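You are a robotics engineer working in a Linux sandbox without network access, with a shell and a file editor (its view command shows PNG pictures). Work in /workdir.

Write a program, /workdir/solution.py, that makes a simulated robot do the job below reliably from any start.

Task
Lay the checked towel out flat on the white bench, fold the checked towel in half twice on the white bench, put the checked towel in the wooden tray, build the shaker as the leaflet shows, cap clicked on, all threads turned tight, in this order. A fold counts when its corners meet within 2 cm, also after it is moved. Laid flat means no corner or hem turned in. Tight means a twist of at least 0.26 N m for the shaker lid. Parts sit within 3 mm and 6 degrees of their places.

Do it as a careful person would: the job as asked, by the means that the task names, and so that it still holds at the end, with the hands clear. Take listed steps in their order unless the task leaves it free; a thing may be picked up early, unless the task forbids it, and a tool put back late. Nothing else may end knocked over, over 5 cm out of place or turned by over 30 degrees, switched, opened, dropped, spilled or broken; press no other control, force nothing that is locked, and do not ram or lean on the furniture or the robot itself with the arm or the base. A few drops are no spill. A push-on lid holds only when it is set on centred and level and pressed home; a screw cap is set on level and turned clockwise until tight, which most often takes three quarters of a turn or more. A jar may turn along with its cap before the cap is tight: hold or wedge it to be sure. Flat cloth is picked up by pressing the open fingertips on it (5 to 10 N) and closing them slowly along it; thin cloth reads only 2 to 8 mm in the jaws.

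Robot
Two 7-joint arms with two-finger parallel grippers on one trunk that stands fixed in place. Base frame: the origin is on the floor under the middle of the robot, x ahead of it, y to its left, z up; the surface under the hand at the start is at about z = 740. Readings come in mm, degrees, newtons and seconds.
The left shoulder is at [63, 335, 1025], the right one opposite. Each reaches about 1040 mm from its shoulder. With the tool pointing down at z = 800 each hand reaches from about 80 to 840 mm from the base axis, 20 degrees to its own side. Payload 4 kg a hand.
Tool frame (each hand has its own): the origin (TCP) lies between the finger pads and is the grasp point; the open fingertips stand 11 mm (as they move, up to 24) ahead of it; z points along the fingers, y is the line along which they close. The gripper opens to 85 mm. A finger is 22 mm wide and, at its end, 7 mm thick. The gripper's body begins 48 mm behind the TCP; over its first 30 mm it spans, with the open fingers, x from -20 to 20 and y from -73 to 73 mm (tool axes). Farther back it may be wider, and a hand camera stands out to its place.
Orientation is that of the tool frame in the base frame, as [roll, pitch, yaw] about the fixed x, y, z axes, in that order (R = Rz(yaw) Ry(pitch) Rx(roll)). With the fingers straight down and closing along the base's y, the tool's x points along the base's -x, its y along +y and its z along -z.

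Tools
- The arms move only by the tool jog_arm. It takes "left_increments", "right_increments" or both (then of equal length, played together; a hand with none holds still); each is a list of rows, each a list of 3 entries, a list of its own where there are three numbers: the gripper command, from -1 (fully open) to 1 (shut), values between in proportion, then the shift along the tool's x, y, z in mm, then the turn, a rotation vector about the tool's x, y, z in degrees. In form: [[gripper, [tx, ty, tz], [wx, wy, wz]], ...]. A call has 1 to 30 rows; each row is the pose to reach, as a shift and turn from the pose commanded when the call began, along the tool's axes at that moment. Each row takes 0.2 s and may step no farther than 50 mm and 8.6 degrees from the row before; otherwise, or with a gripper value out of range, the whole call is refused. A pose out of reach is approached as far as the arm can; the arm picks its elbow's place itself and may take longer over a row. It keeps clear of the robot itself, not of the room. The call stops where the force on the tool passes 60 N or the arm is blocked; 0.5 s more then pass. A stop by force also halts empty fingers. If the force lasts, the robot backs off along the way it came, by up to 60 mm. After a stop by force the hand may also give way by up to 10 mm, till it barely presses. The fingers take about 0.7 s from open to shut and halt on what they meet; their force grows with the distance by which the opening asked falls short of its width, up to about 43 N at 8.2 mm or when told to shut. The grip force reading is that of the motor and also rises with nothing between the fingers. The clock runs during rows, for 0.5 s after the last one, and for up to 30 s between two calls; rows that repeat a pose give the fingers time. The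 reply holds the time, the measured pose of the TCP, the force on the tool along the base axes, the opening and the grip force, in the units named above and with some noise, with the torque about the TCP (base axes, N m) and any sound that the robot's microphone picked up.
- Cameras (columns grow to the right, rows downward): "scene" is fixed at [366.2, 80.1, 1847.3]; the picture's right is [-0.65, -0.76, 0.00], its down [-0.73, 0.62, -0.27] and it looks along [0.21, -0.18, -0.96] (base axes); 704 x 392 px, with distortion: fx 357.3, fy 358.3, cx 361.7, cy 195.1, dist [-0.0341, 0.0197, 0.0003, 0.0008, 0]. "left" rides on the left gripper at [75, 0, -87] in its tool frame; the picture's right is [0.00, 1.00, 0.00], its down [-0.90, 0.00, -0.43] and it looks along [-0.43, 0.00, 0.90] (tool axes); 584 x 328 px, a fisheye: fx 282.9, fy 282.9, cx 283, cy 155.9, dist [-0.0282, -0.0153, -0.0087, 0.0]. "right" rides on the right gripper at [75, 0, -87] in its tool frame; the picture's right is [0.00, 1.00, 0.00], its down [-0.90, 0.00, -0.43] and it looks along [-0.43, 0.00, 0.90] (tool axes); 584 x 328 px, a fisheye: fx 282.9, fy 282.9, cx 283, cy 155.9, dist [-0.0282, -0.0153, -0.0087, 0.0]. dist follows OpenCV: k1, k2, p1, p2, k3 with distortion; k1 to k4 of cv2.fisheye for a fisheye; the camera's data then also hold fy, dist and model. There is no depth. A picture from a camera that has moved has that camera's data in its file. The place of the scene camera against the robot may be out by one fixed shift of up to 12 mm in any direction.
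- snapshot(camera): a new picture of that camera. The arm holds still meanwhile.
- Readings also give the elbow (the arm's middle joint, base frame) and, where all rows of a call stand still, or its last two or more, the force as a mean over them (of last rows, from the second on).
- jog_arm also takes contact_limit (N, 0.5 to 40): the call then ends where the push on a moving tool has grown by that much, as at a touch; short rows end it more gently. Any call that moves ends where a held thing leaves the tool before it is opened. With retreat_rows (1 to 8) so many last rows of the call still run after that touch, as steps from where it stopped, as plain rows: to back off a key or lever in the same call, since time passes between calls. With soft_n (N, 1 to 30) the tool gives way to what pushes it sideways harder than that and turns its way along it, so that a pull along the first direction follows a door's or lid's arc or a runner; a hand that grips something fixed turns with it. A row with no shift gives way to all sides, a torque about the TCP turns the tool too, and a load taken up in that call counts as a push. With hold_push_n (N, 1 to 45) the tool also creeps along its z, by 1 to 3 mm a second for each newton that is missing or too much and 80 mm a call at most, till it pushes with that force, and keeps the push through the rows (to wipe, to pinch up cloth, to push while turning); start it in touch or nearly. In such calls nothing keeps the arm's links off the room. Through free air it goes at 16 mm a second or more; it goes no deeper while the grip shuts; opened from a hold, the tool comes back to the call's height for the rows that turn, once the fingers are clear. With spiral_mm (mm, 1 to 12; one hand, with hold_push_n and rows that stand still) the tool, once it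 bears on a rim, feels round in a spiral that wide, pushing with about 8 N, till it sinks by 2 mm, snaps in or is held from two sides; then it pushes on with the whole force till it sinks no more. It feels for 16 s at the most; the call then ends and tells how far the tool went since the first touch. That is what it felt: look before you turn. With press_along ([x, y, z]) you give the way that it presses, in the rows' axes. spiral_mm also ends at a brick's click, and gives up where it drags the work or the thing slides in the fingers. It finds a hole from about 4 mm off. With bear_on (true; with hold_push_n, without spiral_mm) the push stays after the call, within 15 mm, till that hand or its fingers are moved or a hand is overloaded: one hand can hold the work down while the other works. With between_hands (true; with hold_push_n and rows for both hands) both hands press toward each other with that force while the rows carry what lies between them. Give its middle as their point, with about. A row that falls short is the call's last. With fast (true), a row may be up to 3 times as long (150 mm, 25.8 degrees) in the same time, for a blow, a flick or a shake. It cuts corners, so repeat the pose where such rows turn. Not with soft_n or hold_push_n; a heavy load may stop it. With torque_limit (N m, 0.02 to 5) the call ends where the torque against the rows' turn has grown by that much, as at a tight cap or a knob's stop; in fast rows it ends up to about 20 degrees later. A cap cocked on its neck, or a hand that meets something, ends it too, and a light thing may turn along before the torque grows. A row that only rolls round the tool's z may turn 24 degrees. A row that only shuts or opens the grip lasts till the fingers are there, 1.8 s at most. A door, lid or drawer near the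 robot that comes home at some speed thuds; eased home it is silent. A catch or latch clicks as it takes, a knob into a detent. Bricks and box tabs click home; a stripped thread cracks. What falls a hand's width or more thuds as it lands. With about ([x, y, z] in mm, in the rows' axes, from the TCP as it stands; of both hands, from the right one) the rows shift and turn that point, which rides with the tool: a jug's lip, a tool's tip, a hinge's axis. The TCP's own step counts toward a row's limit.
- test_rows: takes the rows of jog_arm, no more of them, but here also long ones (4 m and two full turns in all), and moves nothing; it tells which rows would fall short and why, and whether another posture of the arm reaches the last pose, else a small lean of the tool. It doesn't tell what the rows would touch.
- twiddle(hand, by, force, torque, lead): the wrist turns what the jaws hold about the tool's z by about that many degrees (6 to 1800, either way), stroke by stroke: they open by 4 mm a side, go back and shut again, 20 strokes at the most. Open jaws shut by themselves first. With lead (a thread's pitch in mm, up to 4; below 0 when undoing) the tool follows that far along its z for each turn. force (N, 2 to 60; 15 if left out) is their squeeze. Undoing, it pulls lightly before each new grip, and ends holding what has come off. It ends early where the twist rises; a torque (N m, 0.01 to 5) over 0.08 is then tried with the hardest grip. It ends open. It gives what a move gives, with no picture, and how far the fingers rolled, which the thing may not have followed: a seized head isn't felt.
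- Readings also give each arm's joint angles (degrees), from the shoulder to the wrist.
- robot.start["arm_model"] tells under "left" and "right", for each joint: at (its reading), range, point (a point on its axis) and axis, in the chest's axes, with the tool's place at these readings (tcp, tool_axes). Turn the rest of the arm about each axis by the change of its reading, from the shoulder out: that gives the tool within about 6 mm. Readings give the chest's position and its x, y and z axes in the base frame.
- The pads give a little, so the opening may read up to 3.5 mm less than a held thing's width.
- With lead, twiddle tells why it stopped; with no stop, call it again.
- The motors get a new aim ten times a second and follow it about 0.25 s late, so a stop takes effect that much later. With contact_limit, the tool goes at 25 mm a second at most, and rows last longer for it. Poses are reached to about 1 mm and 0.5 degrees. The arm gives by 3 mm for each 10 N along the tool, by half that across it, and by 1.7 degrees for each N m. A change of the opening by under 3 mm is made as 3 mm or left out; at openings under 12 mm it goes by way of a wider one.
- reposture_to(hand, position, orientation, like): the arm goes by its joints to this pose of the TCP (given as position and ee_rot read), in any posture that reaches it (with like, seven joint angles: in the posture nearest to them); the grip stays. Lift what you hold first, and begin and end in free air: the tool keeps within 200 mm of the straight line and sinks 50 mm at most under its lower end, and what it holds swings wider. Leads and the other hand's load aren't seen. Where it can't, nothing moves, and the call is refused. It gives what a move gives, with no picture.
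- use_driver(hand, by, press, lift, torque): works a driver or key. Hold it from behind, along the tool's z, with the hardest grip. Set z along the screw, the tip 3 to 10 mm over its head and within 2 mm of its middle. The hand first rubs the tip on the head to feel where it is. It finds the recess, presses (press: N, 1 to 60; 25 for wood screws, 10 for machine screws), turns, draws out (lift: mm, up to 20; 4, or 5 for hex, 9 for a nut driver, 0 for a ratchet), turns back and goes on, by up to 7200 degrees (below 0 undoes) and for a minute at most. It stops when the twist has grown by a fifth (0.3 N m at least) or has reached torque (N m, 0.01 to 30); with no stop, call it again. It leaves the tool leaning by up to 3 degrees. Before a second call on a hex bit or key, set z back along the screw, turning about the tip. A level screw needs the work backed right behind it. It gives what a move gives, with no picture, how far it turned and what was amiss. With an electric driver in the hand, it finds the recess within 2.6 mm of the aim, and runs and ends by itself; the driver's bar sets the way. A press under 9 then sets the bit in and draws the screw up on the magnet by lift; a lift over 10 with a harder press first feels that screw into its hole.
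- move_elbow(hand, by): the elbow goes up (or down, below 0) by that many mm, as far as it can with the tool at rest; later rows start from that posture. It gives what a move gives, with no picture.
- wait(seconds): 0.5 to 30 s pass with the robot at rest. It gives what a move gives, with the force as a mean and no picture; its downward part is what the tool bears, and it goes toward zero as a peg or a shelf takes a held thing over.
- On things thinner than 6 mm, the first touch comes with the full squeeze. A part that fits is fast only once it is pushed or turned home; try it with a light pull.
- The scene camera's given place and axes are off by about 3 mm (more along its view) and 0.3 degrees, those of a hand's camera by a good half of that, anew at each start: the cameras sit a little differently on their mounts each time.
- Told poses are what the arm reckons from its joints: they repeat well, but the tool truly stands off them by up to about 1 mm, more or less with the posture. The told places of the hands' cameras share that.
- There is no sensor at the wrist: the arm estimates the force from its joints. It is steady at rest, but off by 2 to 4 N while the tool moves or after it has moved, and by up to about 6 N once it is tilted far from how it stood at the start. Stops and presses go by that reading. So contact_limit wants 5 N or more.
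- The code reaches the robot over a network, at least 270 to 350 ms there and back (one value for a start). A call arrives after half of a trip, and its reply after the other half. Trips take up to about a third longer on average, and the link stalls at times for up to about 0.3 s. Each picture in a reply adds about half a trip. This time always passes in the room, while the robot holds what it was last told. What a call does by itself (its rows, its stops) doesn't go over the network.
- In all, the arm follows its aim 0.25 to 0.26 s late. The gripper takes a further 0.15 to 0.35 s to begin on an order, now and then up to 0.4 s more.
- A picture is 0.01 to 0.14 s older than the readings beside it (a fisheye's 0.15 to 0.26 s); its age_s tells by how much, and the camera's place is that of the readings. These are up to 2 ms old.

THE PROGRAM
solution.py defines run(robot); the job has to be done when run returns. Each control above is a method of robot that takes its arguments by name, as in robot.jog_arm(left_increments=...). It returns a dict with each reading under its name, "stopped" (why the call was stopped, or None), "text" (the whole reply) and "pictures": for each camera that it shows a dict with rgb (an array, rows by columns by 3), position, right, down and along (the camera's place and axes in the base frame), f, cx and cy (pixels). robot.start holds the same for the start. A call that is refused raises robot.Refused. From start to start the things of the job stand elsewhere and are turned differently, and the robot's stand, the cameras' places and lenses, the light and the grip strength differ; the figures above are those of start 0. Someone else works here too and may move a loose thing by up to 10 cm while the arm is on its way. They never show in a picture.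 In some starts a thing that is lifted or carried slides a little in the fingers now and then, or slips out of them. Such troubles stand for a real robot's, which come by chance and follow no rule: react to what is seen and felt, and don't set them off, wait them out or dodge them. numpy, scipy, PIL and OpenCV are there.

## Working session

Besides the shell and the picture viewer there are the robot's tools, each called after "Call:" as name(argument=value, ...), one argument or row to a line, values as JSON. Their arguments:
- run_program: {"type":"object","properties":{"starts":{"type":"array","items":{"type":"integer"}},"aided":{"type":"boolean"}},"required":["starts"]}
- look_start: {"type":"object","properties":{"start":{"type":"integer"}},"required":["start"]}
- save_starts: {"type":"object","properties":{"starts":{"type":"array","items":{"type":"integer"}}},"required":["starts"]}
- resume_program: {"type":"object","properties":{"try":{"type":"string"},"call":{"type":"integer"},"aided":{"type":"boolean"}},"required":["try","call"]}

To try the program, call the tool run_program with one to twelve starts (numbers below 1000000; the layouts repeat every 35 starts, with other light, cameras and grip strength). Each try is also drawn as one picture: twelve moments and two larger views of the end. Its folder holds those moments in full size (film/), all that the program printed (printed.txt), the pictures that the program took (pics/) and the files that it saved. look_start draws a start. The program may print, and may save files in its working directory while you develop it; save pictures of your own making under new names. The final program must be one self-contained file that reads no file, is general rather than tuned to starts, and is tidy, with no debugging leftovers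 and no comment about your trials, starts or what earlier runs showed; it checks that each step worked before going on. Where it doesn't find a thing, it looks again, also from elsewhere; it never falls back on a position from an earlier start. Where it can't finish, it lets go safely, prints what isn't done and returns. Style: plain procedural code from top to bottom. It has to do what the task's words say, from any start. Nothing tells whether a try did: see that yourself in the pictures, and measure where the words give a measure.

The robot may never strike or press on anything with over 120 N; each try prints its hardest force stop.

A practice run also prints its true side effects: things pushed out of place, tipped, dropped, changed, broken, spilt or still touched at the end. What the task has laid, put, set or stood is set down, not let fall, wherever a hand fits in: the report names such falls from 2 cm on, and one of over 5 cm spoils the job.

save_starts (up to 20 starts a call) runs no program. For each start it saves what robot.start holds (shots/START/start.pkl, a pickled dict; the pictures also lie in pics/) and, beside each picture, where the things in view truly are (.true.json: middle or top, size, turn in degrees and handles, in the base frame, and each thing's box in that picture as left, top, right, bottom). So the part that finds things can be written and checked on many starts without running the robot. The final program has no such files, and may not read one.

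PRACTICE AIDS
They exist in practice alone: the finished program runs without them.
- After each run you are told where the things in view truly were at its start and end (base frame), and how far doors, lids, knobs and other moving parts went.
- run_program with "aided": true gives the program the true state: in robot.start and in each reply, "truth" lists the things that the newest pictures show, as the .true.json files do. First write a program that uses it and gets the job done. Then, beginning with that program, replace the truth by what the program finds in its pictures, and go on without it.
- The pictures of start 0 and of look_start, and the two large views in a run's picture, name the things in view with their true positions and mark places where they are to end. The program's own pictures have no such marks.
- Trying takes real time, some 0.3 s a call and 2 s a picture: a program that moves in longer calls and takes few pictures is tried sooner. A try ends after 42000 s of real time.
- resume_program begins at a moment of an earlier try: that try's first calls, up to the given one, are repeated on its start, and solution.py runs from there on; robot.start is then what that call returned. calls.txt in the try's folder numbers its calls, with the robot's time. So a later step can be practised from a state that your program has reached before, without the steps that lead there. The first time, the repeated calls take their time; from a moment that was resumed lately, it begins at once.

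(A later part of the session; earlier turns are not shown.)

```bash
cd /workdir; cat src/d_shaker.py
```

```text
# ---------------------------------------------------------------- the shaker's parts

# Width in the jaws, opening to come down with, radius; over the part's foot: where the fingertips meet something, where they hold.
PARTS = {"strainer": (9.3, 24, 27, 22, 24), "ball": (39, 60, 21, 0, 5), "ring": (60, 80, 32, 0, 1.5),
         "lid": (60.5, 80, 32, 0, 5), "cap": (26.7, 48, 15, 0, 6)}
# Height of a part's foot over the bench when it has been set on, how much more means that it stands on a rim, spirals to try then.
SEATS = {"strainer": (129, 8, (5, 8)), "ring": (124.5, 14, ()), "lid": (143, 3, (5,)), "cap": (157.5, 7, (5, 8))}
RIM = 151  # height of the bottle's mouth
# Where the right hand looks over the parts: ahead of the bench's edge, to the left of the towel's middle, pitch.
LOOKOUTS = ((160, -223, 0), (290, -263, -20), (130, -70, 0), (320, -90, -10), (90, -330, 0))

loose = {}  # the parts still to be put in, and where they were last seen


def open_bench(name):
    """A test for the points where this part may lie."""
    taken = [(loose["strainer"], 35)] if name == "ball" and loose.get("strainer") is not None else []
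    if scene.get("held"):
        taken += [(scene["work"] + [0, y], radius) for y, radius in ((0, 45), (70, 80), (150, 90))]
    taken += [(p, 22) for p in scene["outline"][::60]]
    rim = tray_rim(-50, 600)

    def test(points):
        x, y = points[..., 0], points[..., 1]
        far = np.maximum(scene["foot"](y) + 10, scene["edge"] + 410) if name in PARTS else scene["edge"] + 450
        good = (x > scene["edge"] - 5) & (x < far) & (y < rim - 10)
        for (a, b), radius in taken:
            good &= (x - a) ** 2 + (y - b) ** 2 > radius ** 2
        return good
    return test


def note_parts(pics):
    centre = np.array([scene["edge"] + 215, scene["middle"][1] - 170])
    for name in loose:
        test = open_bench(name)
        place, score = max((spot(pic, name, centre, 330, allowed=test) for pic in pics), key=lambda found: found[1])
        loose[name] = place if score >= 1 else None
        log("    >> seen", name, place.round(), round(float(score), 1))  #dev
    if not scene.get("held"):
        scene["bottle"] = bottle_pose(pics, centre, 330, open_bench("bottle"))
        log("    >> seen bottle", scene["bottle"])  #dev


def fly(p, yaw=0, tilt=UPRIGHT):
    """Takes the empty right hand to a place, over the top of everything."""
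    r = lean("right", p, yaw, tilt)
    if np.linalg.norm((p - pos("right"))[:2]) > 130 or np.linalg.norm(turn_vector(r @ rot("right").T)) > 25:
        if pos("right")[2] < TOP + 215:
            move("right", np.r_[pos("right")[:2], TOP + 230])
        above = np.r_[p[:2], max(p[2], TOP + 230)]
        swing("right", above, lean("right", above, yaw, tilt))
    move("right", p, r, 85)


def survey(wanted=None):
    """Looks over the parts from two places, and from more as long as the wanted one is not seen."""
    pics = []
    for x, y, pitch in LOOKOUTS:
        fly(np.array([scene["edge"] + x, scene["middle"][1] + y, TOP + 270]), 0, (0, pitch, 0))
        mark("survey")  #dev
        pics.append(snap("right"))
        if len(pics) >= 2:
            note_parts(pics)
            if wanted is None or dict(loose, bottle=scene["bottle"])[wanted] is not None:
                return pics
    raise Trouble(f"the {wanted} was not found")


def locate(name):
    """Looks at a part from right above it, and gives that picture."""
    for _ in range(6):
        if loose[name] is None:
            survey(name)
        guess = loose[name]
        if scene.get("held") and np.linalg.norm(guess - scene["work"]) < 110:
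            step_aside(guess)
        fly(np.r_[guess, TOP + 190])
        mark("close " + name)  #dev
        pic = snap("right")
        place, score = spot(pic, name, guess, 110, allowed=open_bench(name))
        log("    >> close", name, (place - scene["bias"]).round(1), round(float(score), 1))  #dev
        loose[name] = place - scene["bias"] if score >= 1 else None
        if score >= 1 and np.linalg.norm(place - guess) < 25:
            return pic
    raise Trouble(f"the {name} was not found")


def obstacles(but):
    """What stands about on the bench, as (place, radius, top)."""
    things = [(place, PARTS[name][2] + 22 * (name == "ring"), TOP + 48) for name, place in loose.items() if place is not None and name != but]
    if scene["bottle"] and but != "bottle":
        middle, tilt, _ = scene["bottle"]
        things.append((middle[:2], 34 if tilt < 20 else 80, TOP + 174))
    return things


def lowest(place, r, drop, things):
    """The lowest height at which the right hand, with a load that reaches down by drop, clears everything here."""
    outline = ((place, 48, -drop), (place, 78, 30), (place + 75 * r[:2, 0], 38, 55))
    return max([TOP + 20 + drop] + [top + 10 - under for centre, radius, top in things for p, reach, under in outline
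                                    if np.linalg.norm(p - centre) < radius + reach])


def free_yaw(centre, opening, things):
    """The least turn of the hand at which its fingers, and beside the bottle its body, have room."""
    def room(yaw):
        ahead, across = heading(yaw)[:2], heading(yaw + 90)[:2]
        fingers = [(centre + side * across * (opening / 2 + s), 12) for side in (1, -1) for s in (0, 12)]
        body = [(centre + side * across * 55, 22) for side in (1, -1)] + [(centre + 75 * ahead, 35)]
        return min([6] + [np.linalg.norm(p - place) - radius - reach for place, radius, top in things
                          for p, reach in fingers + body * (top > TOP + 60)])
    return max(range(-90, 91, 10), key=lambda yaw: room(yaw) - abs(yaw) / 30)


def grasp(name):
    """Feels for the surface beside a part and takes the part. Gives the TCP's place as seen from the middle of its foot."""
    width, opening, _, met, held = PARTS[name]
    for _ in range(5):
        pic, centre, things = locate(name), loose[name], obstacles(name)
        loop = [(centre + 44 * heading(loop_heading(pic, centre, TOP + 12))[:2], 24, TOP)] if name == "ring" else []
        yaw = free_yaw(centre, opening, things + loop)
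        r = lean("right", np.r_[centre, TOP + 70], yaw)
        place, reach = centre - 10 * r[:2, 2], tip_reach(opening)
        if abs(yaw) > 25:
            swing("right", np.r_[place, TOP + 200], r)
        move("right", np.r_[place, max(TOP + 58 + reach, lowest(place, r, reach, things))], r, opening)
        touched = sink("right", TOP - 7 + met + reach)
        level = pos("right")[2] - reach - met
        log("    >> touch", name, yaw, touched, round(level, 1))  #dev
        if touched and level < TOP + (16 if name == "ball" else 12):
            play({"right": [(np.r_[place, level + held + tip_reach(width)], r, opening)] * 2})
            jaws("right", 0)
            log("    >> got", name, gap("right"))  #dev
            if holds(name):
                return pos("right") - np.r_[centre, level]
            jaws("right", opening)
        move("right", np.r_[place, TOP + 190])
    raise Trouble(f"the {name} could not be picked up")


def holds(name):
    width, slack = (60, 6) if name == "bottle" else (PARTS[name][0], 9 if name == "ball" else 4.5)
    return abs(gap("right") - width) < slack


def bring(name, grip, place):
    """Carries a part low over the bench to above this place. Tells whether it is still in the fingers."""
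    start, r, things = pos("right")[:2], rot("right"), obstacles(name)
    stops = np.linspace(start, place + grip[:2], 2 + int(np.linalg.norm(place + grip[:2] - start) / 28))
    heights = [lowest(p, r, grip[2], things) for p in stops]
    way = [np.r_[p, max(heights[max(k - 1, 0):k + 2])] for k, p in enumerate(stops)] + [np.r_[stops[-1], heights[-1]]] * 2
    way[0][2] = max(way[0][2], pos("right")[2])
    play({"right": [(p, r, 0) for p in way]})
    if holds(name):
        return True
    log("    >> SLIPPED", name)  #dev
    if name in loose:
        loose[name] = pos("right")[:2] if pos("right")[2] - grip[2] < TOP + 70 else None
    rise()
    return False


def rise(z=TOP + 230):
    move("right", np.r_[pos("right")[:2], max(z, pos("right")[2])], step=30)


def set_down(name, grip, place):
    if bring(name, grip, place):
        sink("right", TOP - 8 + grip[2])
        jaws("right", PARTS[name][1])
        loose[name] = place
        rise(TOP + 190)


def free_place(pics, near):
    """An even, empty place among the parts."""
    points = grid((scene["edge"] + 200, scene["middle"][1] - 265), 190, TOP + 4, 2.0)
    steps = [np.hypot(*np.gradient(cv2.GaussianBlur(np.log(sample(pic, points).mean(-1) + 0.1), (7, 7), 0))) for pic in pics]
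    seen = np.isfinite(steps)
    even = seen.any(0) & (np.where(seen, steps, 0).sum(0) < 0.05 * seen.sum(0))
    room = np.minimum(2 * cv2.distanceTransform(np.uint8(even), cv2.DIST_L2, 3), 30)
    for place, radius, _ in obstacles(None):
        room += np.minimum(np.linalg.norm(points[..., :2] - place, axis=-1) - radius - 50, 0)
    inside = (abs(points[..., 0] - scene["edge"] - 250) < 125) & (abs(points[..., 1] - points[..., 1].mean()) < 55)
    score = np.where(inside, room - np.linalg.norm(points[..., :2] - near, axis=-1) / 60, -999)
    return points[np.unravel_index(score.argmax(), score.shape)][:2]


def make_room(pics):
    """Moves the parts that lie where the towel is to be spread. Tells whether the hand went over to them."""
    def in_the_way():
        return [name for name, place in loose.items() if place is not None and place[1] > scene["middle"][1] - WIDE / 2 - 28]
    note_parts(pics)
    if not in_the_way():
        return False
    move("left", pos("left") + [0, 100, 0])
    pics = survey()
    for _ in range(4):
        for name in in_the_way():
            place = free_place(pics, loose[name])
            log("    >> clear", name, place)  #dev
            set_down(name, grasp(name), place)
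    rise()
    return True


# ---------------------------------------------------------------- the bottle

def locate_bottle():
    for _ in range(6):
        if scene["bottle"] is None:
            survey("bottle")
        guess = scene["bottle"][0][:2]
        fly(np.r_[guess, TOP + 250])
        mark("close bottle")  #dev
        scene["bottle"] = bottle_pose([snap("right")], guess, 180, open_bench("bottle"))
        log("    >> close bottle", scene["bottle"])  #dev
        if scene["bottle"] and np.linalg.norm(scene["bottle"][0][:2] - guess) < 30:
            return scene["bottle"]
    raise Trouble("the bottle was not found")


def raise_bottle(middle, tilt, az):
    """Stands a toppled bottle up. Where the hand can't get at it for that, it lays it nearer, with its mouth ahead."""
    p, yaw = middle + 12 * bottle_axis(tilt, az), float(np.clip(az, -160, 170))
    for pitch in np.arange(tilt - (58 if abs(az) < 60 else 90), -41, -1):
        r = turn(UP * yaw) @ turn([0, pitch, 0]) @ down(0)
        if wrist_span("right", p, r) < 716:
            break
    slant, (x, y) = tilt - pitch, scene["work"]
    swing("right", p - 70 * r[:, 2] + 70 * UP, r)
    move("right", p - 70 * r[:, 2], r, 85)
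    move("right", p - 2 * r[:, 2], step=15, contact_limit=12)
    jaws("right", 0)
    if slant < 76:
        place, height, r = np.array([max(x + 60, 560), y]), 87, turn(UP * -10) @ turn([0, -slant, 0]) @ down(0)
    else:
        place, height, r = np.array([min(x, 520), y - 20]), 31, turn([0, 90 - slant, 0]) @ down(0)
    log("    >> raise", slant, pitch, yaw, gap("right"))  #dev
    if holds("bottle"):
        move("right", p + [-25, 0, 90], step=20)
    if holds("bottle"):
        swing("right", np.r_[place, TOP + 160], r)
    if holds("bottle"):
        move("right", np.r_[place, TOP + height + 16], step=20)
        sink("right", TOP + height - 12)
    scene["bottle"] = (pos("right"), 0, 0)
    jaws("right", 85)
    move("right", pos("right") - 60 * rot("right")[:, 2] + 10 * UP, step=20)
    rise(TOP + 260)


def shift_bottle(centre):
    """Carries the standing bottle to the work place. Tells whether it got there."""
    r = lean("right", np.r_[centre, TOP + 185], 0)
    move("right", np.r_[centre, TOP + 185], r)
    if not move("right", np.r_[centre, TOP + 118], step=15, contact_limit=10):
        jaws("right", 0)
    there = holds("bottle") and bring("bottle", np.array([0, 0, 118]), scene["work"]) and sink("right", TOP + 100)
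    scene["bottle"] = (pos("right"), 0, 0)
    jaws("right", 85)
    rise(TOP + 250)
    return there


def hold_bottle():
    """The left hand takes the bottle from the side. Tells whether it has it."""
    r = turn(heading(-175) * 60) @ down(95)
    p = np.r_[scene["work"] - 6 * heading(-85)[:2], TOP + 63]
    swing("left", np.r_[scene["work"] + [0, 190], TOP + 190], r)
    move("left", p - 80 * r[:, 2], r, 85)
    move("left", p, step=15)
    jaws("left", 0)
    scene["held"] = abs(gap("left") - 59) < 6
    if not scene["held"]:
        release_bottle()
    return scene["held"]


def step_aside(place):
    """The left hand carries the bottle away from a part that has come to lie beside it."""
    x, y = scene["work"]
    choices = np.clip([place[0] - 135, place[0] + 135], max(scene["edge"] + 70, 380), min(scene["edge"] + 340, 670))
    shift = max(choices, key=lambda to: min(abs(to - place[0]), 120) + 30 * ((to - place[0]) * (x - place[0]) > 0)) - x
    log("    >> step aside", shift)  #dev
    rise()
    play({"left": [here("left", 0, (shift * s, 0, z)) for s, z in ((0, 6), (0.25, 8), (0.5, 8), (0.75, 8), (1, 8), (1, 4), (1, 0), (1, 0))]})
    scene["work"] = np.array([x + shift, y])
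    scene["bottle"] = (np.r_[scene["work"], TOP + 75], 0, 0)


def release_bottle():
    jaws("left", 85)
    move("left", pos("left") - 110 * rot("left")[:, 2])
    move("left", pos("left") + [0, 90, 70])


def stand_bottle():
    scene.update(outline=np.empty((0, 2)), bottle=None)
    scene["work"] = np.array([min(scene["edge"] + 250, 580), min(scene["middle"][1] - 3, tray_rim(100, 400) - 170)])
    clear = np.r_[scene["work"] + [0, 380], TOP + 260]
    move("left", clear, lean("left", clear, -90), 85)
    placed = False
    for _ in range(10):
        middle, tilt, az = locate_bottle()
        if tilt > 20:
            raise_bottle(middle, tilt, az)
            placed = False
        elif not placed or np.linalg.norm(middle[:2] - scene["work"]) > 10:
            placed = shift_bottle(middle[:2])
        elif hold_bottle():
            scene["bottle"] = (np.r_[scene["work"], TOP + 75], 0, 0)
            return
    raise Trouble("the bottle could not be stood up and held")


# ---------------------------------------------------------------- building the shaker

def side_place():
    """A clear place beside the bottle."""
    x, y = scene["work"] + [110, -95]
    return np.array([min(x, scene["foot"](y) - 65), y])


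def hook_on(grip):
    """Dips one side of the ring or lid down beside the neck, draws that side against the neck and levels it there."""
    r = rot("right")
    way = unit(r[:, 0] * [1, 1, 0])

    def pose(offset, z, tilt):
        slant = turn(np.cross(UP, way) * tilt)
        return np.r_[scene["work"], TOP + RIM + z] + offset * way + slant @ grip, slant @ r, 0
    dip = [(4, z, 12) for z in (20, 20, 12, 6, 3, 1.5, 1.5)] + [(offset, 1.5, 12) for offset in (2, 0, -1.5, -2.5, -2.5)]
    play({"right": [pose(*step) for step in dip + [(-2.5, 0, 8), (-2.5, -1.5, 4), (-2.5, -3, 0), (-1, -4, 0), (0, -4, 0)]]})


def seat(name, grip):
    """Lowers the held part on to the bottle, feeling round for its place if it bears on a rim. Tells whether it went in."""
    height, slack, spirals = SEATS[name]
    if name in ("ring", "lid"):
        hook_on(grip)
        log("    >> hooked", now["reply"]["right_force"])  #dev
    for spiral in (*spirals, 0):
        sink("right", TOP + height + grip[2] - 6)
        log("    >> seat", name, round(pos("right")[2] - grip[2], 1), ((pos("right") - grip)[:2] - scene["work"]).round(1))  #dev
        tw("seat " + name, "right")  #dev
        if pos("right")[2] - grip[2] < TOP + height + slack:
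            return holds(name)
        if spiral and holds(name):
            bear({"right": [here("right", 0)] * 3}, 10, spiral_mm=spiral, press_along=downward("right"))
    return False


def fit(name, finish):
    """Fetches a part, brings it over the bottle and finishes it there. The lid and the cap are first set level on the bench."""
    for _ in range(5):
        grip = grasp(name)
        if name in ("lid", "cap") and np.linalg.norm(loose[name] - side_place()) > 20:
            set_down(name, grip, side_place())
        elif bring(name, grip, scene["work"]):
            if finish(name, grip):
                del loose[name]
                rise()
                return
            rise(TOP + 190 + grip[2])
            set_down(name, grip, side_place())
    raise Trouble(f"the {name} could not be put on")


def drop_in(name, grip):
    if sink("right", TOP + 147 + grip[2], 8):
        return False
    jaws("right", 52)
    return True


def set_on(name, grip):
    if not seat(name, grip):
        return False
    jaws("right", PARTS[name][1] - 8)
    return True


def twist(by, **options):
    """Turns the lid stroke by stroke. Gives how far the fingers rolled, and whether the twist rose."""
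    stopped = call("twiddle", hand="right", by=by, force=20, lead=math.copysign(3.5, by), **options)
    now["right"] = gap("right")
    return abs(float(re.search(r"fingers rolled: (\S+)", now["reply"]["text"])[1])), "torque" in stopped


def screw_on(name, grip):
    if not seat(name, grip):
        return False
    total, tight = 0, False
    while not tight and total < 2000:
        rolled_by, tight = twist(1080, torque=0.42)
        total += max(rolled_by, 1 if tight else 300)
    tw("screwed", "right")  #dev
    if tight and total > 250:
        jaws("right", 76)
        return True
    twist(-total - 180 if tight else -180)
    jaws("right", 0)
    return False


def click_on(name, grip):
    now["heard"] = ""
    clicked = lambda: bool(re.search("snap|click", now["heard"]))
    if not seat(name, grip):
        return False
    bear({"right": [here("right", 0)] * 10}, 45, press_along=downward("right"))
    tw("pressed", "right")  #dev
    jaws("right", 40)
    for _ in range(3):
        if not clicked():
            move("right", np.r_[pos("right")[:2], TOP + 215], step=15)
            jaws("right", 0)
            sink("right", TOP + 192)
            bear({"right": [here("right", 0)] * 10}, 45, press_along=downward("right"))
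            tw("pressed again", "right")  #dev
    if not clicked():
        raise Trouble("the cap was not heard to click")
    return True


def true_up_camera():
    """The strainer in the bottle's mouth is at a known place: where the camera sees it tells the camera's own error."""
    fly(np.r_[scene["work"], TOP + 300])
    mark("bias")  #dev
    place, score = spot(snap("right"), "strainer", scene["work"], 15, TOP + SEATS["strainer"][0])
    log("    >> bias", (place - scene["work"]).round(1), round(float(score), 1))  #dev
    if score >= 1 and np.linalg.norm(place - scene["work"]) < 6:
        scene["bias"] = place - scene["work"]


def build_shaker():
    stand_bottle()
    fit("ball", drop_in)
    fit("strainer", set_on)
    true_up_camera()
    fit("ring", set_on)
    fit("lid", screw_on)
    fit("cap", click_on)
    release_bottle()
    tw("end", "right")  #dev


# ---------------------------------------------------------------- the job

def spread_towel():
    pics = find_scene()
    if make_room(pics) | nudge_tray():
        pics = look_down(scene["middle"])
    lay_flat(pics)


def let_go_safely():
    """Lowers what the hands hold till it is borne, opens them and draws them back."""
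    for hand in reversed(HANDS):
        try:
            if now[hand] == 0 and gap(hand) > 0.4 and not (hand == "left" and scene.get("held")):
                if gap(hand) < 7:
                    move(hand, np.r_[max(pos(hand)[0], scene["edge"] + 250), pos(hand)[1:]], step=20)
                move(hand, pos(hand) - UP * max(0, tip(hand)[2] - TOP - 15), step=5, contact_limit=8)
            jaws(hand, min(85, gap(hand) + 25))
            move(hand, pos(hand) - 70 * rot(hand)[:, 2] + 30 * UP, step=20)
        except (Trouble, now["robot"].Refused):
            print(f"The {hand} hand could not be drawn back.")


def run(robot):
    for memory in (now, aim, scene, loose):
        memory.clear()
    now.update(robot=robot, reply=robot.start, heard="", left=85, right=85)
    scene.update(bias=np.zeros(2))
    loose.update(dict.fromkeys(PARTS))
    steps = [("laying the towel flat", spread_towel), ("the first fold", fold_across), ("the second fold", fold_along),
             ("putting the towel in the tray", put_in_tray), ("building the shaker", build_shaker)]
    return dev_run(steps)  #dev
    for k, (_, step) in enumerate(steps):
        try:
            step()
        except (Trouble, robot.Refused) as trouble:
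            let_go_safely()
            print(f"Stopped: {trouble}. Not done: {', '.join(name for name, _ in steps[k:])}.")
            return
    print("The towel lies folded in the tray and the shaker is built.")
```

```bash
cd /workdir; ls runs | tail -30; cat ov2.py; cat /tmp/b7.py; cat /tmp/a4.py
```

```text
031_start22
031_start24
031_start3
031_start30
031_start8
031_start9
032_start10
032_start14
032_start17
032_start18
032_start2
032_start20
032_start21
032_start23
032_start25
032_start27
032_start30
032_start9
033_start10
033_start11
033_start13
033_start16
033_start17
033_start18
033_start20
033_start21
033_start23
033_start27
033_start29
033_start3
from ld import *
def ortho(ds,c,half=260,z=743,step=1.5,marks=(),label=''):
    pts=m.grid(c,half,z,step);ims=[];ws=[]
    for d in ds:
        p=pic(d);im=m.sample(p,pts);dist=np.linalg.norm(pts[...,:2]-p['position'][:2],axis=-1)
        ims.append(np.nan_to_num(im));ws.append(np.isfinite(im).all(-1)/(1+(dist/100)**8))
    ws=np.array(ws)+1e-12;im=(np.array(ims)*ws[...,None]).sum(0)/ws.sum(0)[...,None]
    im=np.ascontiguousarray(np.uint8(np.clip(im*220,0,255))[::-1,::-1,::-1]);n=im.shape[0]
    px=lambda q:(int(round(n-1-(q[1]-c[1]+half)/step)),int(round(n-1-(q[0]-c[0]+half)/step)))
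    d=ds[-1]
    if 'T' in d:
        for q,t in zip(d['T'],'ABCD'): cv2.circle(im,px(q),3,(0,0,255),-1);cv2.putText(im,t,px(q),0,0.45,(0,0,255),1)
    for q,col in marks: cv2.drawMarker(im,px(q),col,cv2.MARKER_CROSS,8,1)
    cv2.putText(im,label,(2,12),0,0.45,(255,0,255),1)
    return im
def sheet(ims,cols,out='/tmp/v.png'):
    h=max(i.shape[0] for i in ims);w=max(i.shape[1] for i in ims)
    ims=[np.pad(i,((0,h-i.shape[0]),(0,w-i.shape[1]),(0,0))) for i in ims]
    while len(ims)%cols: ims.append(np.zeros_like(ims[0]))
    cv2.imwrite(out,np.vstack([np.hstack(ims[i:i+cols]) for i in range(0,len(ims),cols)]))
def runs(n): return sorted(glob.glob(f'/workdir/runs/{n:03d}_start*'),key=lambda r:int(r.split('start')[-1]))
def st(r): return int(r.split('start')[-1])
def bench(r): return np.array(truth(st(r)%35)['white bench']['top'][:2])
def pairs(r,tags):
    S=shots(r);return [(a,b) for a,b in zip(S,S[1:]) if a['tag']==b['tag'] and a['tag'] in tags and a['cam']=='left' and b['cam']=='right' and b['n']==a['n']+1]
def oldpair(r,tag):
    import ds
    I=ds.items(r);k=[i for i,d in enumerate(I) if d['tag']==tag]
    return (I[k[0]-1],I[k[0]]) if k else None
import sys;sys.path.insert(0,'/workdir')
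from ov2 import *
n=int(sys.argv[1]);ims=[]
for s in map(int,sys.argv[2].split(',')):
    r=f'/workdir/runs/{n:03d}_start{s}';b=bench(r)
    for a,c in pairs(r,sys.argv[3].split(',')):
        ims.append(ortho([a,c],b+[-130,-310],270,743,1.3,label=f"{s} {a['tag']}"))
sheet(ims,int(sys.argv[4]))
import sys;sys.path.insert(0,'/workdir')
from ov2 import *
n=int(sys.argv[1]);tags=sys.argv[2].split(',');ims=[]
for r in runs(n):
    if st(r) not in map(int,sys.argv[3].split(',')): continue
    S=shots(r)
    for t in tags:
        k=[d for d in S if d['tag']==t.split(':')[0] and (':' not in t or d['cam']==t.split(':')[1])]
        if not k: ims.append(np.zeros((200,300,3),np.uint8));continue
        im=cv2.imread(k[-1]['f']);im=cv2.resize(im,None,fx=.75,fy=.75,interpolation=cv2.INTER_AREA);cv2.putText(im,f'{st(r)} {t}',(2,14),0,.5,(255,0,255),1);ims.append(im)
sheet(ims,len(tags))
```

```bash
cd /workdir; cat sm3.py; for s in 20 21 18; do echo "=== $s"; grep -E ">>|!!|TW" runs/033_start$s/log.txt | cut -c1-170 | grep -v "seen " | sed -n '1,80p'; done
```

```text
import sys,re,json,numpy as np,itertools
for run in sys.argv[1:]:
    print('\n==',run[-11:],end=' ');last=None
    for l in open(run+'/log.txt'):
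        m=re.match(r'\s+TW (.*) (\d+) (\[\[.*\]\]) (\S+) (\S+)',l)
        if m:
            T=np.array(json.loads(m[3]));d=lambda i,j,n=2:','.join('%d'%v for v in(T[i]-T[j])[:n])
            if last==(m[1],int(m[2])-1): continue
            last=(m[1],int(m[2]))
            if m[1]=='flat': print('flat',m[4],*['%d'%np.linalg.norm(T[i]-T[j]) for i,j in((0,1),(3,2),(0,3),(1,2))],end='; ')
            elif m[1] in('f1',): print('f1 AD',d(0,3),'BC',d(1,2),end='')
            elif m[1] in('c shut',): print('\n  ',m[1],'AD',d(0,3,3),'z',T[0][2],'AB',d(0,1),'BC',d(1,2),end='')
            elif m[1] in('f2 pull','f2 laid','f2 open','packet','t pushed','t pinched','t laid','end'): print('\n  ',m[1],'A-C',d(0,2,3),'D-C',d(3,2,3),'B-C',d(1,2),'C',T[2][:2],'max %d'%max(np.linalg.norm(a-b) for a,b in itertools.combinations(T,2)),end='')
        elif re.search('>> (scoop|overhang|outer|corners|rod end|base|variant)',l): print(' [',re.sub(r'array|\.\d*|dtype=float64','',l.strip()[3:]),']',end='')
        elif re.search('TROUBLE|meet|Refus|Error|REFUSED',l): print('\n    !!',l.strip()[-90:],end='')
    print()
=== 20
    >> variant 20 {'TOWEL_ONLY': True, 'CAP': 300}
    >> STEP laying the towel flat 0.0
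   TW  2 [[247, -7, 744], [486, -179, 743], [623, -348, 741], [388, -153, 742]] 0.57 762.0
   TW start 5 [[247, -7, 744], [486, -179, 743], [623, -348, 741], [388, -153, 742]] 0.57 762.0
   TW start 6 [[247, -7, 744], [486, -179, 743], [623, -348, 741], [388, -153, 742]] 0.57 762.0
   TW start 8 [[247, -7, 744], [486, -179, 743], [623, -348, 741], [388, -153, 742]] 0.57 762.0
   TW start 9 [[247, -7, 744], [486, -179, 743], [623, -348, 741], [388, -153, 742]] 0.57 762.0
    >> scene [ 444. -146.] 230.0 [647, 663] (array([465.8999114 , 153.78707445]), np.float64(-3.0))
    >> nudge 1
    >> lift [483. -23.] [ 519. -302.]
   TW l1 20 [[542, 11, 741], [556, -303, 741], [365, -358, 752], [344, -129, 741]] 0.58 774.0
   TW l1 21 [[542, 11, 741], [556, -303, 741], [365, -358, 752], [344, -129, 741]] 0.58 774.0
    >> rows [8 8 8 8 4 1 0 0 0 0 0] [34 34 34 32 34 36 34 34]
   TW flat 32 [[651, 17, 746], [655, -294, 741], [209, -301, 718], [219, 12, 715]] 0.97 751.0
   TW flat 33 [[651, 17, 746], [655, -294, 741], [209, -301, 718], [219, 12, 715]] 0.97 751.0
    >> rows [8 8 8 8 8 8 8 8 8 8 0] [30 34 36 34 34 34 30 30]
    >> STEP the first fold 92.0
   TW f1 44 [[211, 21, 731], [290, -271, 741], [217, -293, 741], [212, 15, 734]] 0.5 763.0
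   TW f1 45 [[211, 21, 731], [290, -271, 741], [217, -293, 741], [212, 15, 734]] 0.5 763.0
    >> rows [7 8 8 8 8 8 0 0]
    >> STEP the second fold 122.7
   TW under 54 [[219, 8, 772], [290, -271, 741], [217, -293, 741], [217, 5, 771]] 0.5 772.0
    >> overhang 2.4
   TW c shut 56 [[219, 5, 772], [287, -268, 741], [214, -288, 734], [217, 4, 772]] 0.49 772.0
   TW rod 59 [[219, 5, 772], [286, -268, 741], [214, -288, 733], [216, 4, 772]] 0.49 772.0
    >> rod end moved [3. 5.]
    >> scoop 1.5
   TW rod 66 [[219, 5, 772], [285, -267, 741], [214, -286, 735], [216, 4, 772]] 0.48 772.0
    >> rod end moved [-2. -2.]
    >> scoop 1.5
   TW rod 73 [[219, 5, 772], [286, -266, 741], [221, -283, 741], [216, 4, 772]] 0.49 772.0
    >> rod end moved [-3.  4.]
    !! TROUBLE an arm met something on its way ['dev_run', 'fold_along', 'take_left_side', 'scoop', 'play', 'call']
   TW trouble 76 [[219, 5, 772], [286, -266, 741], [221, -283, 741], [216, 4, 772]] 0.49 772.0
   TW  77 [[219, 5, 772], [286, -266, 741], [221, -283, 741], [216, 4, 772]] 0.49 772.0
    !! left hand out of reach, approached as far as the arm can: row 5 (row 5: the arm would meet the other arm; short by 5.0 mm and 0.0 degrees)
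    >> STEP end 197.2
=== 21
    >> variant 21 {'TOWEL_ONLY': True, 'CAP': 300}
    >> STEP laying the towel flat 0.0
   TW  2 [[347, -7, 744], [586, -179, 743], [723, -348, 741], [488, -153, 742]] 0.57 762.0
   TW start 5 [[347, -7, 744], [586, -179, 743], [723, -348, 741], [488, -153, 742]] 0.57 762.0
   TW start 6 [[347, -7, 744], [586, -179, 743], [723, -348, 741], [488, -153, 742]] 0.57 762.0
    >> scene [ 539. -147.] 328.3 [770, 819] (array([573.34674843, 112.79781425]), np.float64(-3.0))
   TW survey 10 [[347, -7, 744], [586, -179, 743], [723, -348, 741], [488, -153, 742]] 0.57 762.0
   TW survey 13 [[347, -7, 744], [586, -179, 743], [723, -348, 741], [488, -153, 742]] 0.57 762.0
    >> nudge 40
   TW tray 20 [[347, -7, 744], [586, -179, 743], [723, -348, 741], [488, -153, 742]] 0.57 762.0
    >> tray (array([577.34674843, 152.79781425]), np.float64(-3.0))
   TW tray 23 [[347, -7, 744], [586, -179, 743], [723, -348, 741], [488, -153, 742]] 0.57 762.0
   TW tray 24 [[347, -7, 744], [586, -179, 743], [723, -348, 741], [488, -153, 742]] 0.57 762.0
    >> lift [580. -26.] [ 623. -306.]
   TW l1 34 [[643, 15, 742], [651, -296, 741], [454, -357, 749], [472, -133, 741]] 0.6 764.0
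   TW l1 35 [[643, 15, 742], [651, -296, 741], [454, -357, 749], [472, -133, 741]] 0.6 764.0
    >> rows [8 8 8 8 5 1 0 0 0 0 0] [34 36 36 34 32 34 34 34]
   TW flat 46 [[778, 19, 741], [783, -293, 741], [330, -310, 741], [321, 5, 741]] 1.0 751.0
   TW flat 47 [[778, 19, 741], [783, -293, 741], [330, -310, 741], [321, 5, 741]] 1.0 751.0
    >> rows [8 8 8 8 8 8 8 8 8 8 8] [34 36 38 38 32 32 30 30]
    >> STEP the first fold 127.4
   TW f1 58 [[306, 19, 730], [318, -295, 741], [317, -300, 743], [308, 13, 733]] 0.53 760.0
   TW f1 59 [[306, 19, 730], [318, -295, 741], [317, -300, 743], [308, 13, 733]] 0.53 760.0
    >> rows [8 8 8 8 8 7 0 0]
    >> STEP the second fold 158.3
   TW under 68 [[313, 4, 772], [318, -295, 741], [318, -300, 743], [314, 1, 770]] 0.52 772.0
    >> overhang 2.4
   TW c shut 71 [[310, -1, 765], [316, -292, 740], [312, -292, 741], [315, 3, 774]] 0.51 774.0
   TW rod 74 [[310, -1, 765], [314, -291, 739], [310, -290, 740], [315, 3, 774]] 0.52 774.0
    >> rod end moved [1. 3.]
    >> scoop 4.5
   TW f2 top 82 [[361, -1, 890], [378, -183, 742], [374, -177, 743], [367, -1, 899]] 0.3 902.0
   TW f2 top 83 [[361, -1, 891], [378, -183, 742], [374, -177, 743], [367, -1, 899]] 0.3 902.0
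    >> base [ 395.99848813 -151.03139592] [ 602.10704678 -158.42499816]
    >> corners [ 370. -182.] [ 604. -191.]
   TW f2 pull 87 [[371, -108, 799], [378, -178, 742], [374, -171, 743], [376, -112, 805]] 0.25 858.0
   TW f2 pull 88 [[371, -108, 799], [378, -178, 742], [374, -171, 743], [376, -112, 805]] 0.25 858.0
    >> outer [array([5., 1.]), array([-2., -6., -7.])]
    >> corners [ 370. -179.] [ 604. -197.]
   TW f2 pull 90 [[372, -135, 777], [379, -180, 743], [375, -173, 744], [378, -140, 783]] 0.24 823.0
   TW f2 pull 91 [[372, -135, 777], [379, -180, 743], [375, -173, 744], [378, -140, 783]] 0.24 823.0
    >> outer [array([ 2., -1.]), array([-0., -2., -0.])]
    >> corners [ 370. -178.] [ 604. -197.]
   TW f2 laid 94 [[372, -158, 768], [385, -194, 743], [380, -188, 743], [377, -163, 774]] 0.23 791.0
   TW f2 far off 96 [[371, -158, 768], [385, -193, 744], [381, -188, 744], [377, -163, 774]] 0.23 790.0
   TW f2 open 98 [[369, -165, 745], [383, -192, 743], [379, -186, 743], [373, -175, 744]] 0.24 791.0
   TW packet 101 [[369, -165, 745], [383, -192, 743], [379, -186, 743], [373, -175, 744]] 0.24 791.0
    >> packet [0 0 0 0 0 0 0 0]
   TW packet 103 [[369, -165, 745], [383, -192, 743], [379, -186, 743], [373, -175, 744]] 0.24 791.0
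    >> packet [0 0 0 0 0 0 0 0]
   TW packet 105 [[369, -165, 745], [383, -192, 743], [379, -186, 743], [373, -175, 744]] 0.24 791.0
    >> packet [0 0 0 0 0 0 0 0]
    !! TROUBLE the second fold is not even ['dev_run', 'fold_along', 'look_at_packet']
   TW trouble 106 [[369, -165, 745], [383, -192, 743], [379, -186, 743], [373, -175, 744]] 0.24 791.0
   TW  107 [[369, -165, 745], [383, -192, 743], [379, -186, 743], [373, -175, 744]] 0.24 791.0
    >> STEP end 252.7
=== 18
    >> variant 18 {'TOWEL_ONLY': True, 'CAP': 300}
    >> STEP laying the towel flat 0.0
   TW  2 [[397, 93, 744], [636, -79, 743], [773, -248, 741], [538, -53, 742]] 0.57 762.0
   TW start 5 [[397, 93, 744], [636, -79, 743], [773, -248, 741], [538, -53, 742]] 0.57 762.0
   TW start 6 [[397, 93, 744], [636, -79, 743], [773, -248, 741], [538, -53, 742]] 0.57 762.0
    >> scene [589. -46.] 382.3 [942, 942] (array([583.30998587, 286.06033884]), np.float64(15.0))
   TW survey 10 [[397, 93, 744], [636, -79, 743], [773, -248, 741], [538, -53, 742]] 0.57 762.0
   TW survey 13 [[397, 93, 744], [636, -79, 743], [773, -248, 741], [538, -53, 742]] 0.57 762.0
    >> clear ball [ 708.33575746 -256.93966116]
   TW close ball 16 [[397, 93, 744], [636, -79, 743], [773, -248, 741], [538, -53, 742]] 0.57 762.0
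    >> close ball [ 470.  -167.8] 2.3
    >> touch ball 0 True 740.5
    >> got ball 37.4
    >> nudge 3
   TW close ball 29 [[397, 93, 744], [636, -79, 743], [773, -248, 741], [538, -53, 742]] 0.57 762.0
   TW close ball 30 [[397, 93, 744], [636, -79, 743], [773, -248, 741], [538, -53, 742]] 0.57 762.0
    >> lift [634.  77.] [ 670. -204.]
   TW l1 40 [[698, 116, 741], [707, -194, 742], [512, -259, 749], [539, -34, 741]] 0.6 767.0
   TW l1 41 [[698, 116, 741], [707, -194, 742], [512, -259, 749], [539, -34, 741]] 0.6 767.0
    >> rows [8 8 8 8 4 1 0 0 0 0 0] [34 32 34 32 36 36 34 34]
   TW flat 53 [[859, 107, 743], [852, -190, 750], [408, -207, 741], [404, 107, 741]] 1.0 770.0
   TW flat 54 [[859, 107, 743], [852, -190, 750], [408, -207, 741], [404, 107, 741]] 1.0 770.0
    >> rows [8 8 8 8 8 8 8 8 8 8 8] [20 38 38 32 44 40 34 26]
    >> STEP the first fold 147.2
   TW f1 65 [[359, 118, 736], [370, -194, 741], [369, -203, 742], [359, 110, 738]] 0.53 760.0
   TW f1 66 [[359, 118, 736], [370, -194, 741], [369, -203, 742], [359, 110, 738]] 0.53 760.0
    >> rows [8 8 8 8 8 8 0 0]
    >> STEP the second fold 177.5
   TW under 75 [[371, 103, 775], [370, -194, 741], [370, -202, 742], [370, 99, 772]] 0.53 775.0
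    >> overhang 2.5
   TW c shut 77 [[378, 103, 776], [366, -188, 740], [363, -191, 742], [377, 103, 778]] 0.51 778.0
   TW rod 80 [[378, 103, 776], [366, -188, 740], [363, -191, 742], [377, 103, 778]] 0.51 778.0
    >> rod end moved [5. 0.]
    >> scoop 2.2
   TW f2 top 89 [[429, 99, 908], [385, -60, 741], [384, -57, 742], [427, 98, 908]] 0.33 908.0
   TW f2 top 90 [[429, 99, 908], [385, -60, 741], [384, -57, 742], [427, 98, 908]] 0.33 908.0
    >> base [415.56900193 -29.67035039] [606.41582553 -72.21668462]
    >> corners [384. -55.] [ 602. -104.]
   TW f2 pull 94 [[404, 10, 813], [383, -70, 741], [382, -67, 742], [402, 10, 811]] 0.25 859.0
   TW f2 pull 95 [[404, 10, 813], [383, -70, 741], [382, -67, 742], [402, 10, 811]] 0.25 859.0
    >> outer [array([-10.,  -7.]), array([3., 5.])]
    >> corners [384. -64.] [ 602. -100.]
   TW f2 pull 97 [[402, -29, 792], [383, -70, 742], [382, -67, 743], [401, -29, 790]] 0.24 825.0
   TW f2 pull 98 [[402, -29, 792], [383, -70, 742], [382, -67, 743], [401, -29, 790]] 0.24 825.0
    >> outer [array([-1., -1.]), array([3., 5.])]
    >> corners [384. -65.] [602. -96.]
   TW f2 laid 101 [[402, -55, 779], [383, -67, 741], [382, -65, 742], [400, -55, 777]] 0.24 781.0
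   TW f2 far off 103 [[400, -55, 778], [382, -68, 741], [381, -65, 742], [398, -55, 777]] 0.24 783.0
   TW f2 open 105 [[393, -67, 759], [382, -67, 741], [381, -64, 742], [393, -68, 757]] 0.24 783.0
   TW packet 108 [[393, -67, 759], [382, -67, 741], [381, -64, 742], [393, -68, 757]] 0.24 783.0
    >> packet [0 0 0 0 0 0 0 0]
   TW packet 110 [[393, -67, 759], [382, -67, 741], [381, -64, 742], [393, -68, 757]] 0.24 783.0
    >> packet [0 0 0 0 0 0 0 0]
   TW packet 112 [[393, -67, 759], [382, -67, 741], [381, -64, 742], [393, -68, 757]] 0.24 783.0
    >> packet [0 0 0 0 0 0 0 0]
    !! TROUBLE the second fold is not even ['dev_run', 'fold_along', 'look_at_packet']
   TW trouble 113 [[393, -67, 759], [382, -67, 741], [381, -64, 742], [393, -68, 757]] 0.24 783.0
   TW  114 [[393, -67, 759], [382, -67, 741], [381, -64, 742], [393, -68, 757]] 0.24 783.0
    >> STEP end 270.6
```

```bash
cd /workdir; python3 /tmp/a4.py 33 "rod,f2 top:right,f2 pull:right,f2 far off" 10,11,18,21,27,17
```

```text
(no output)
```

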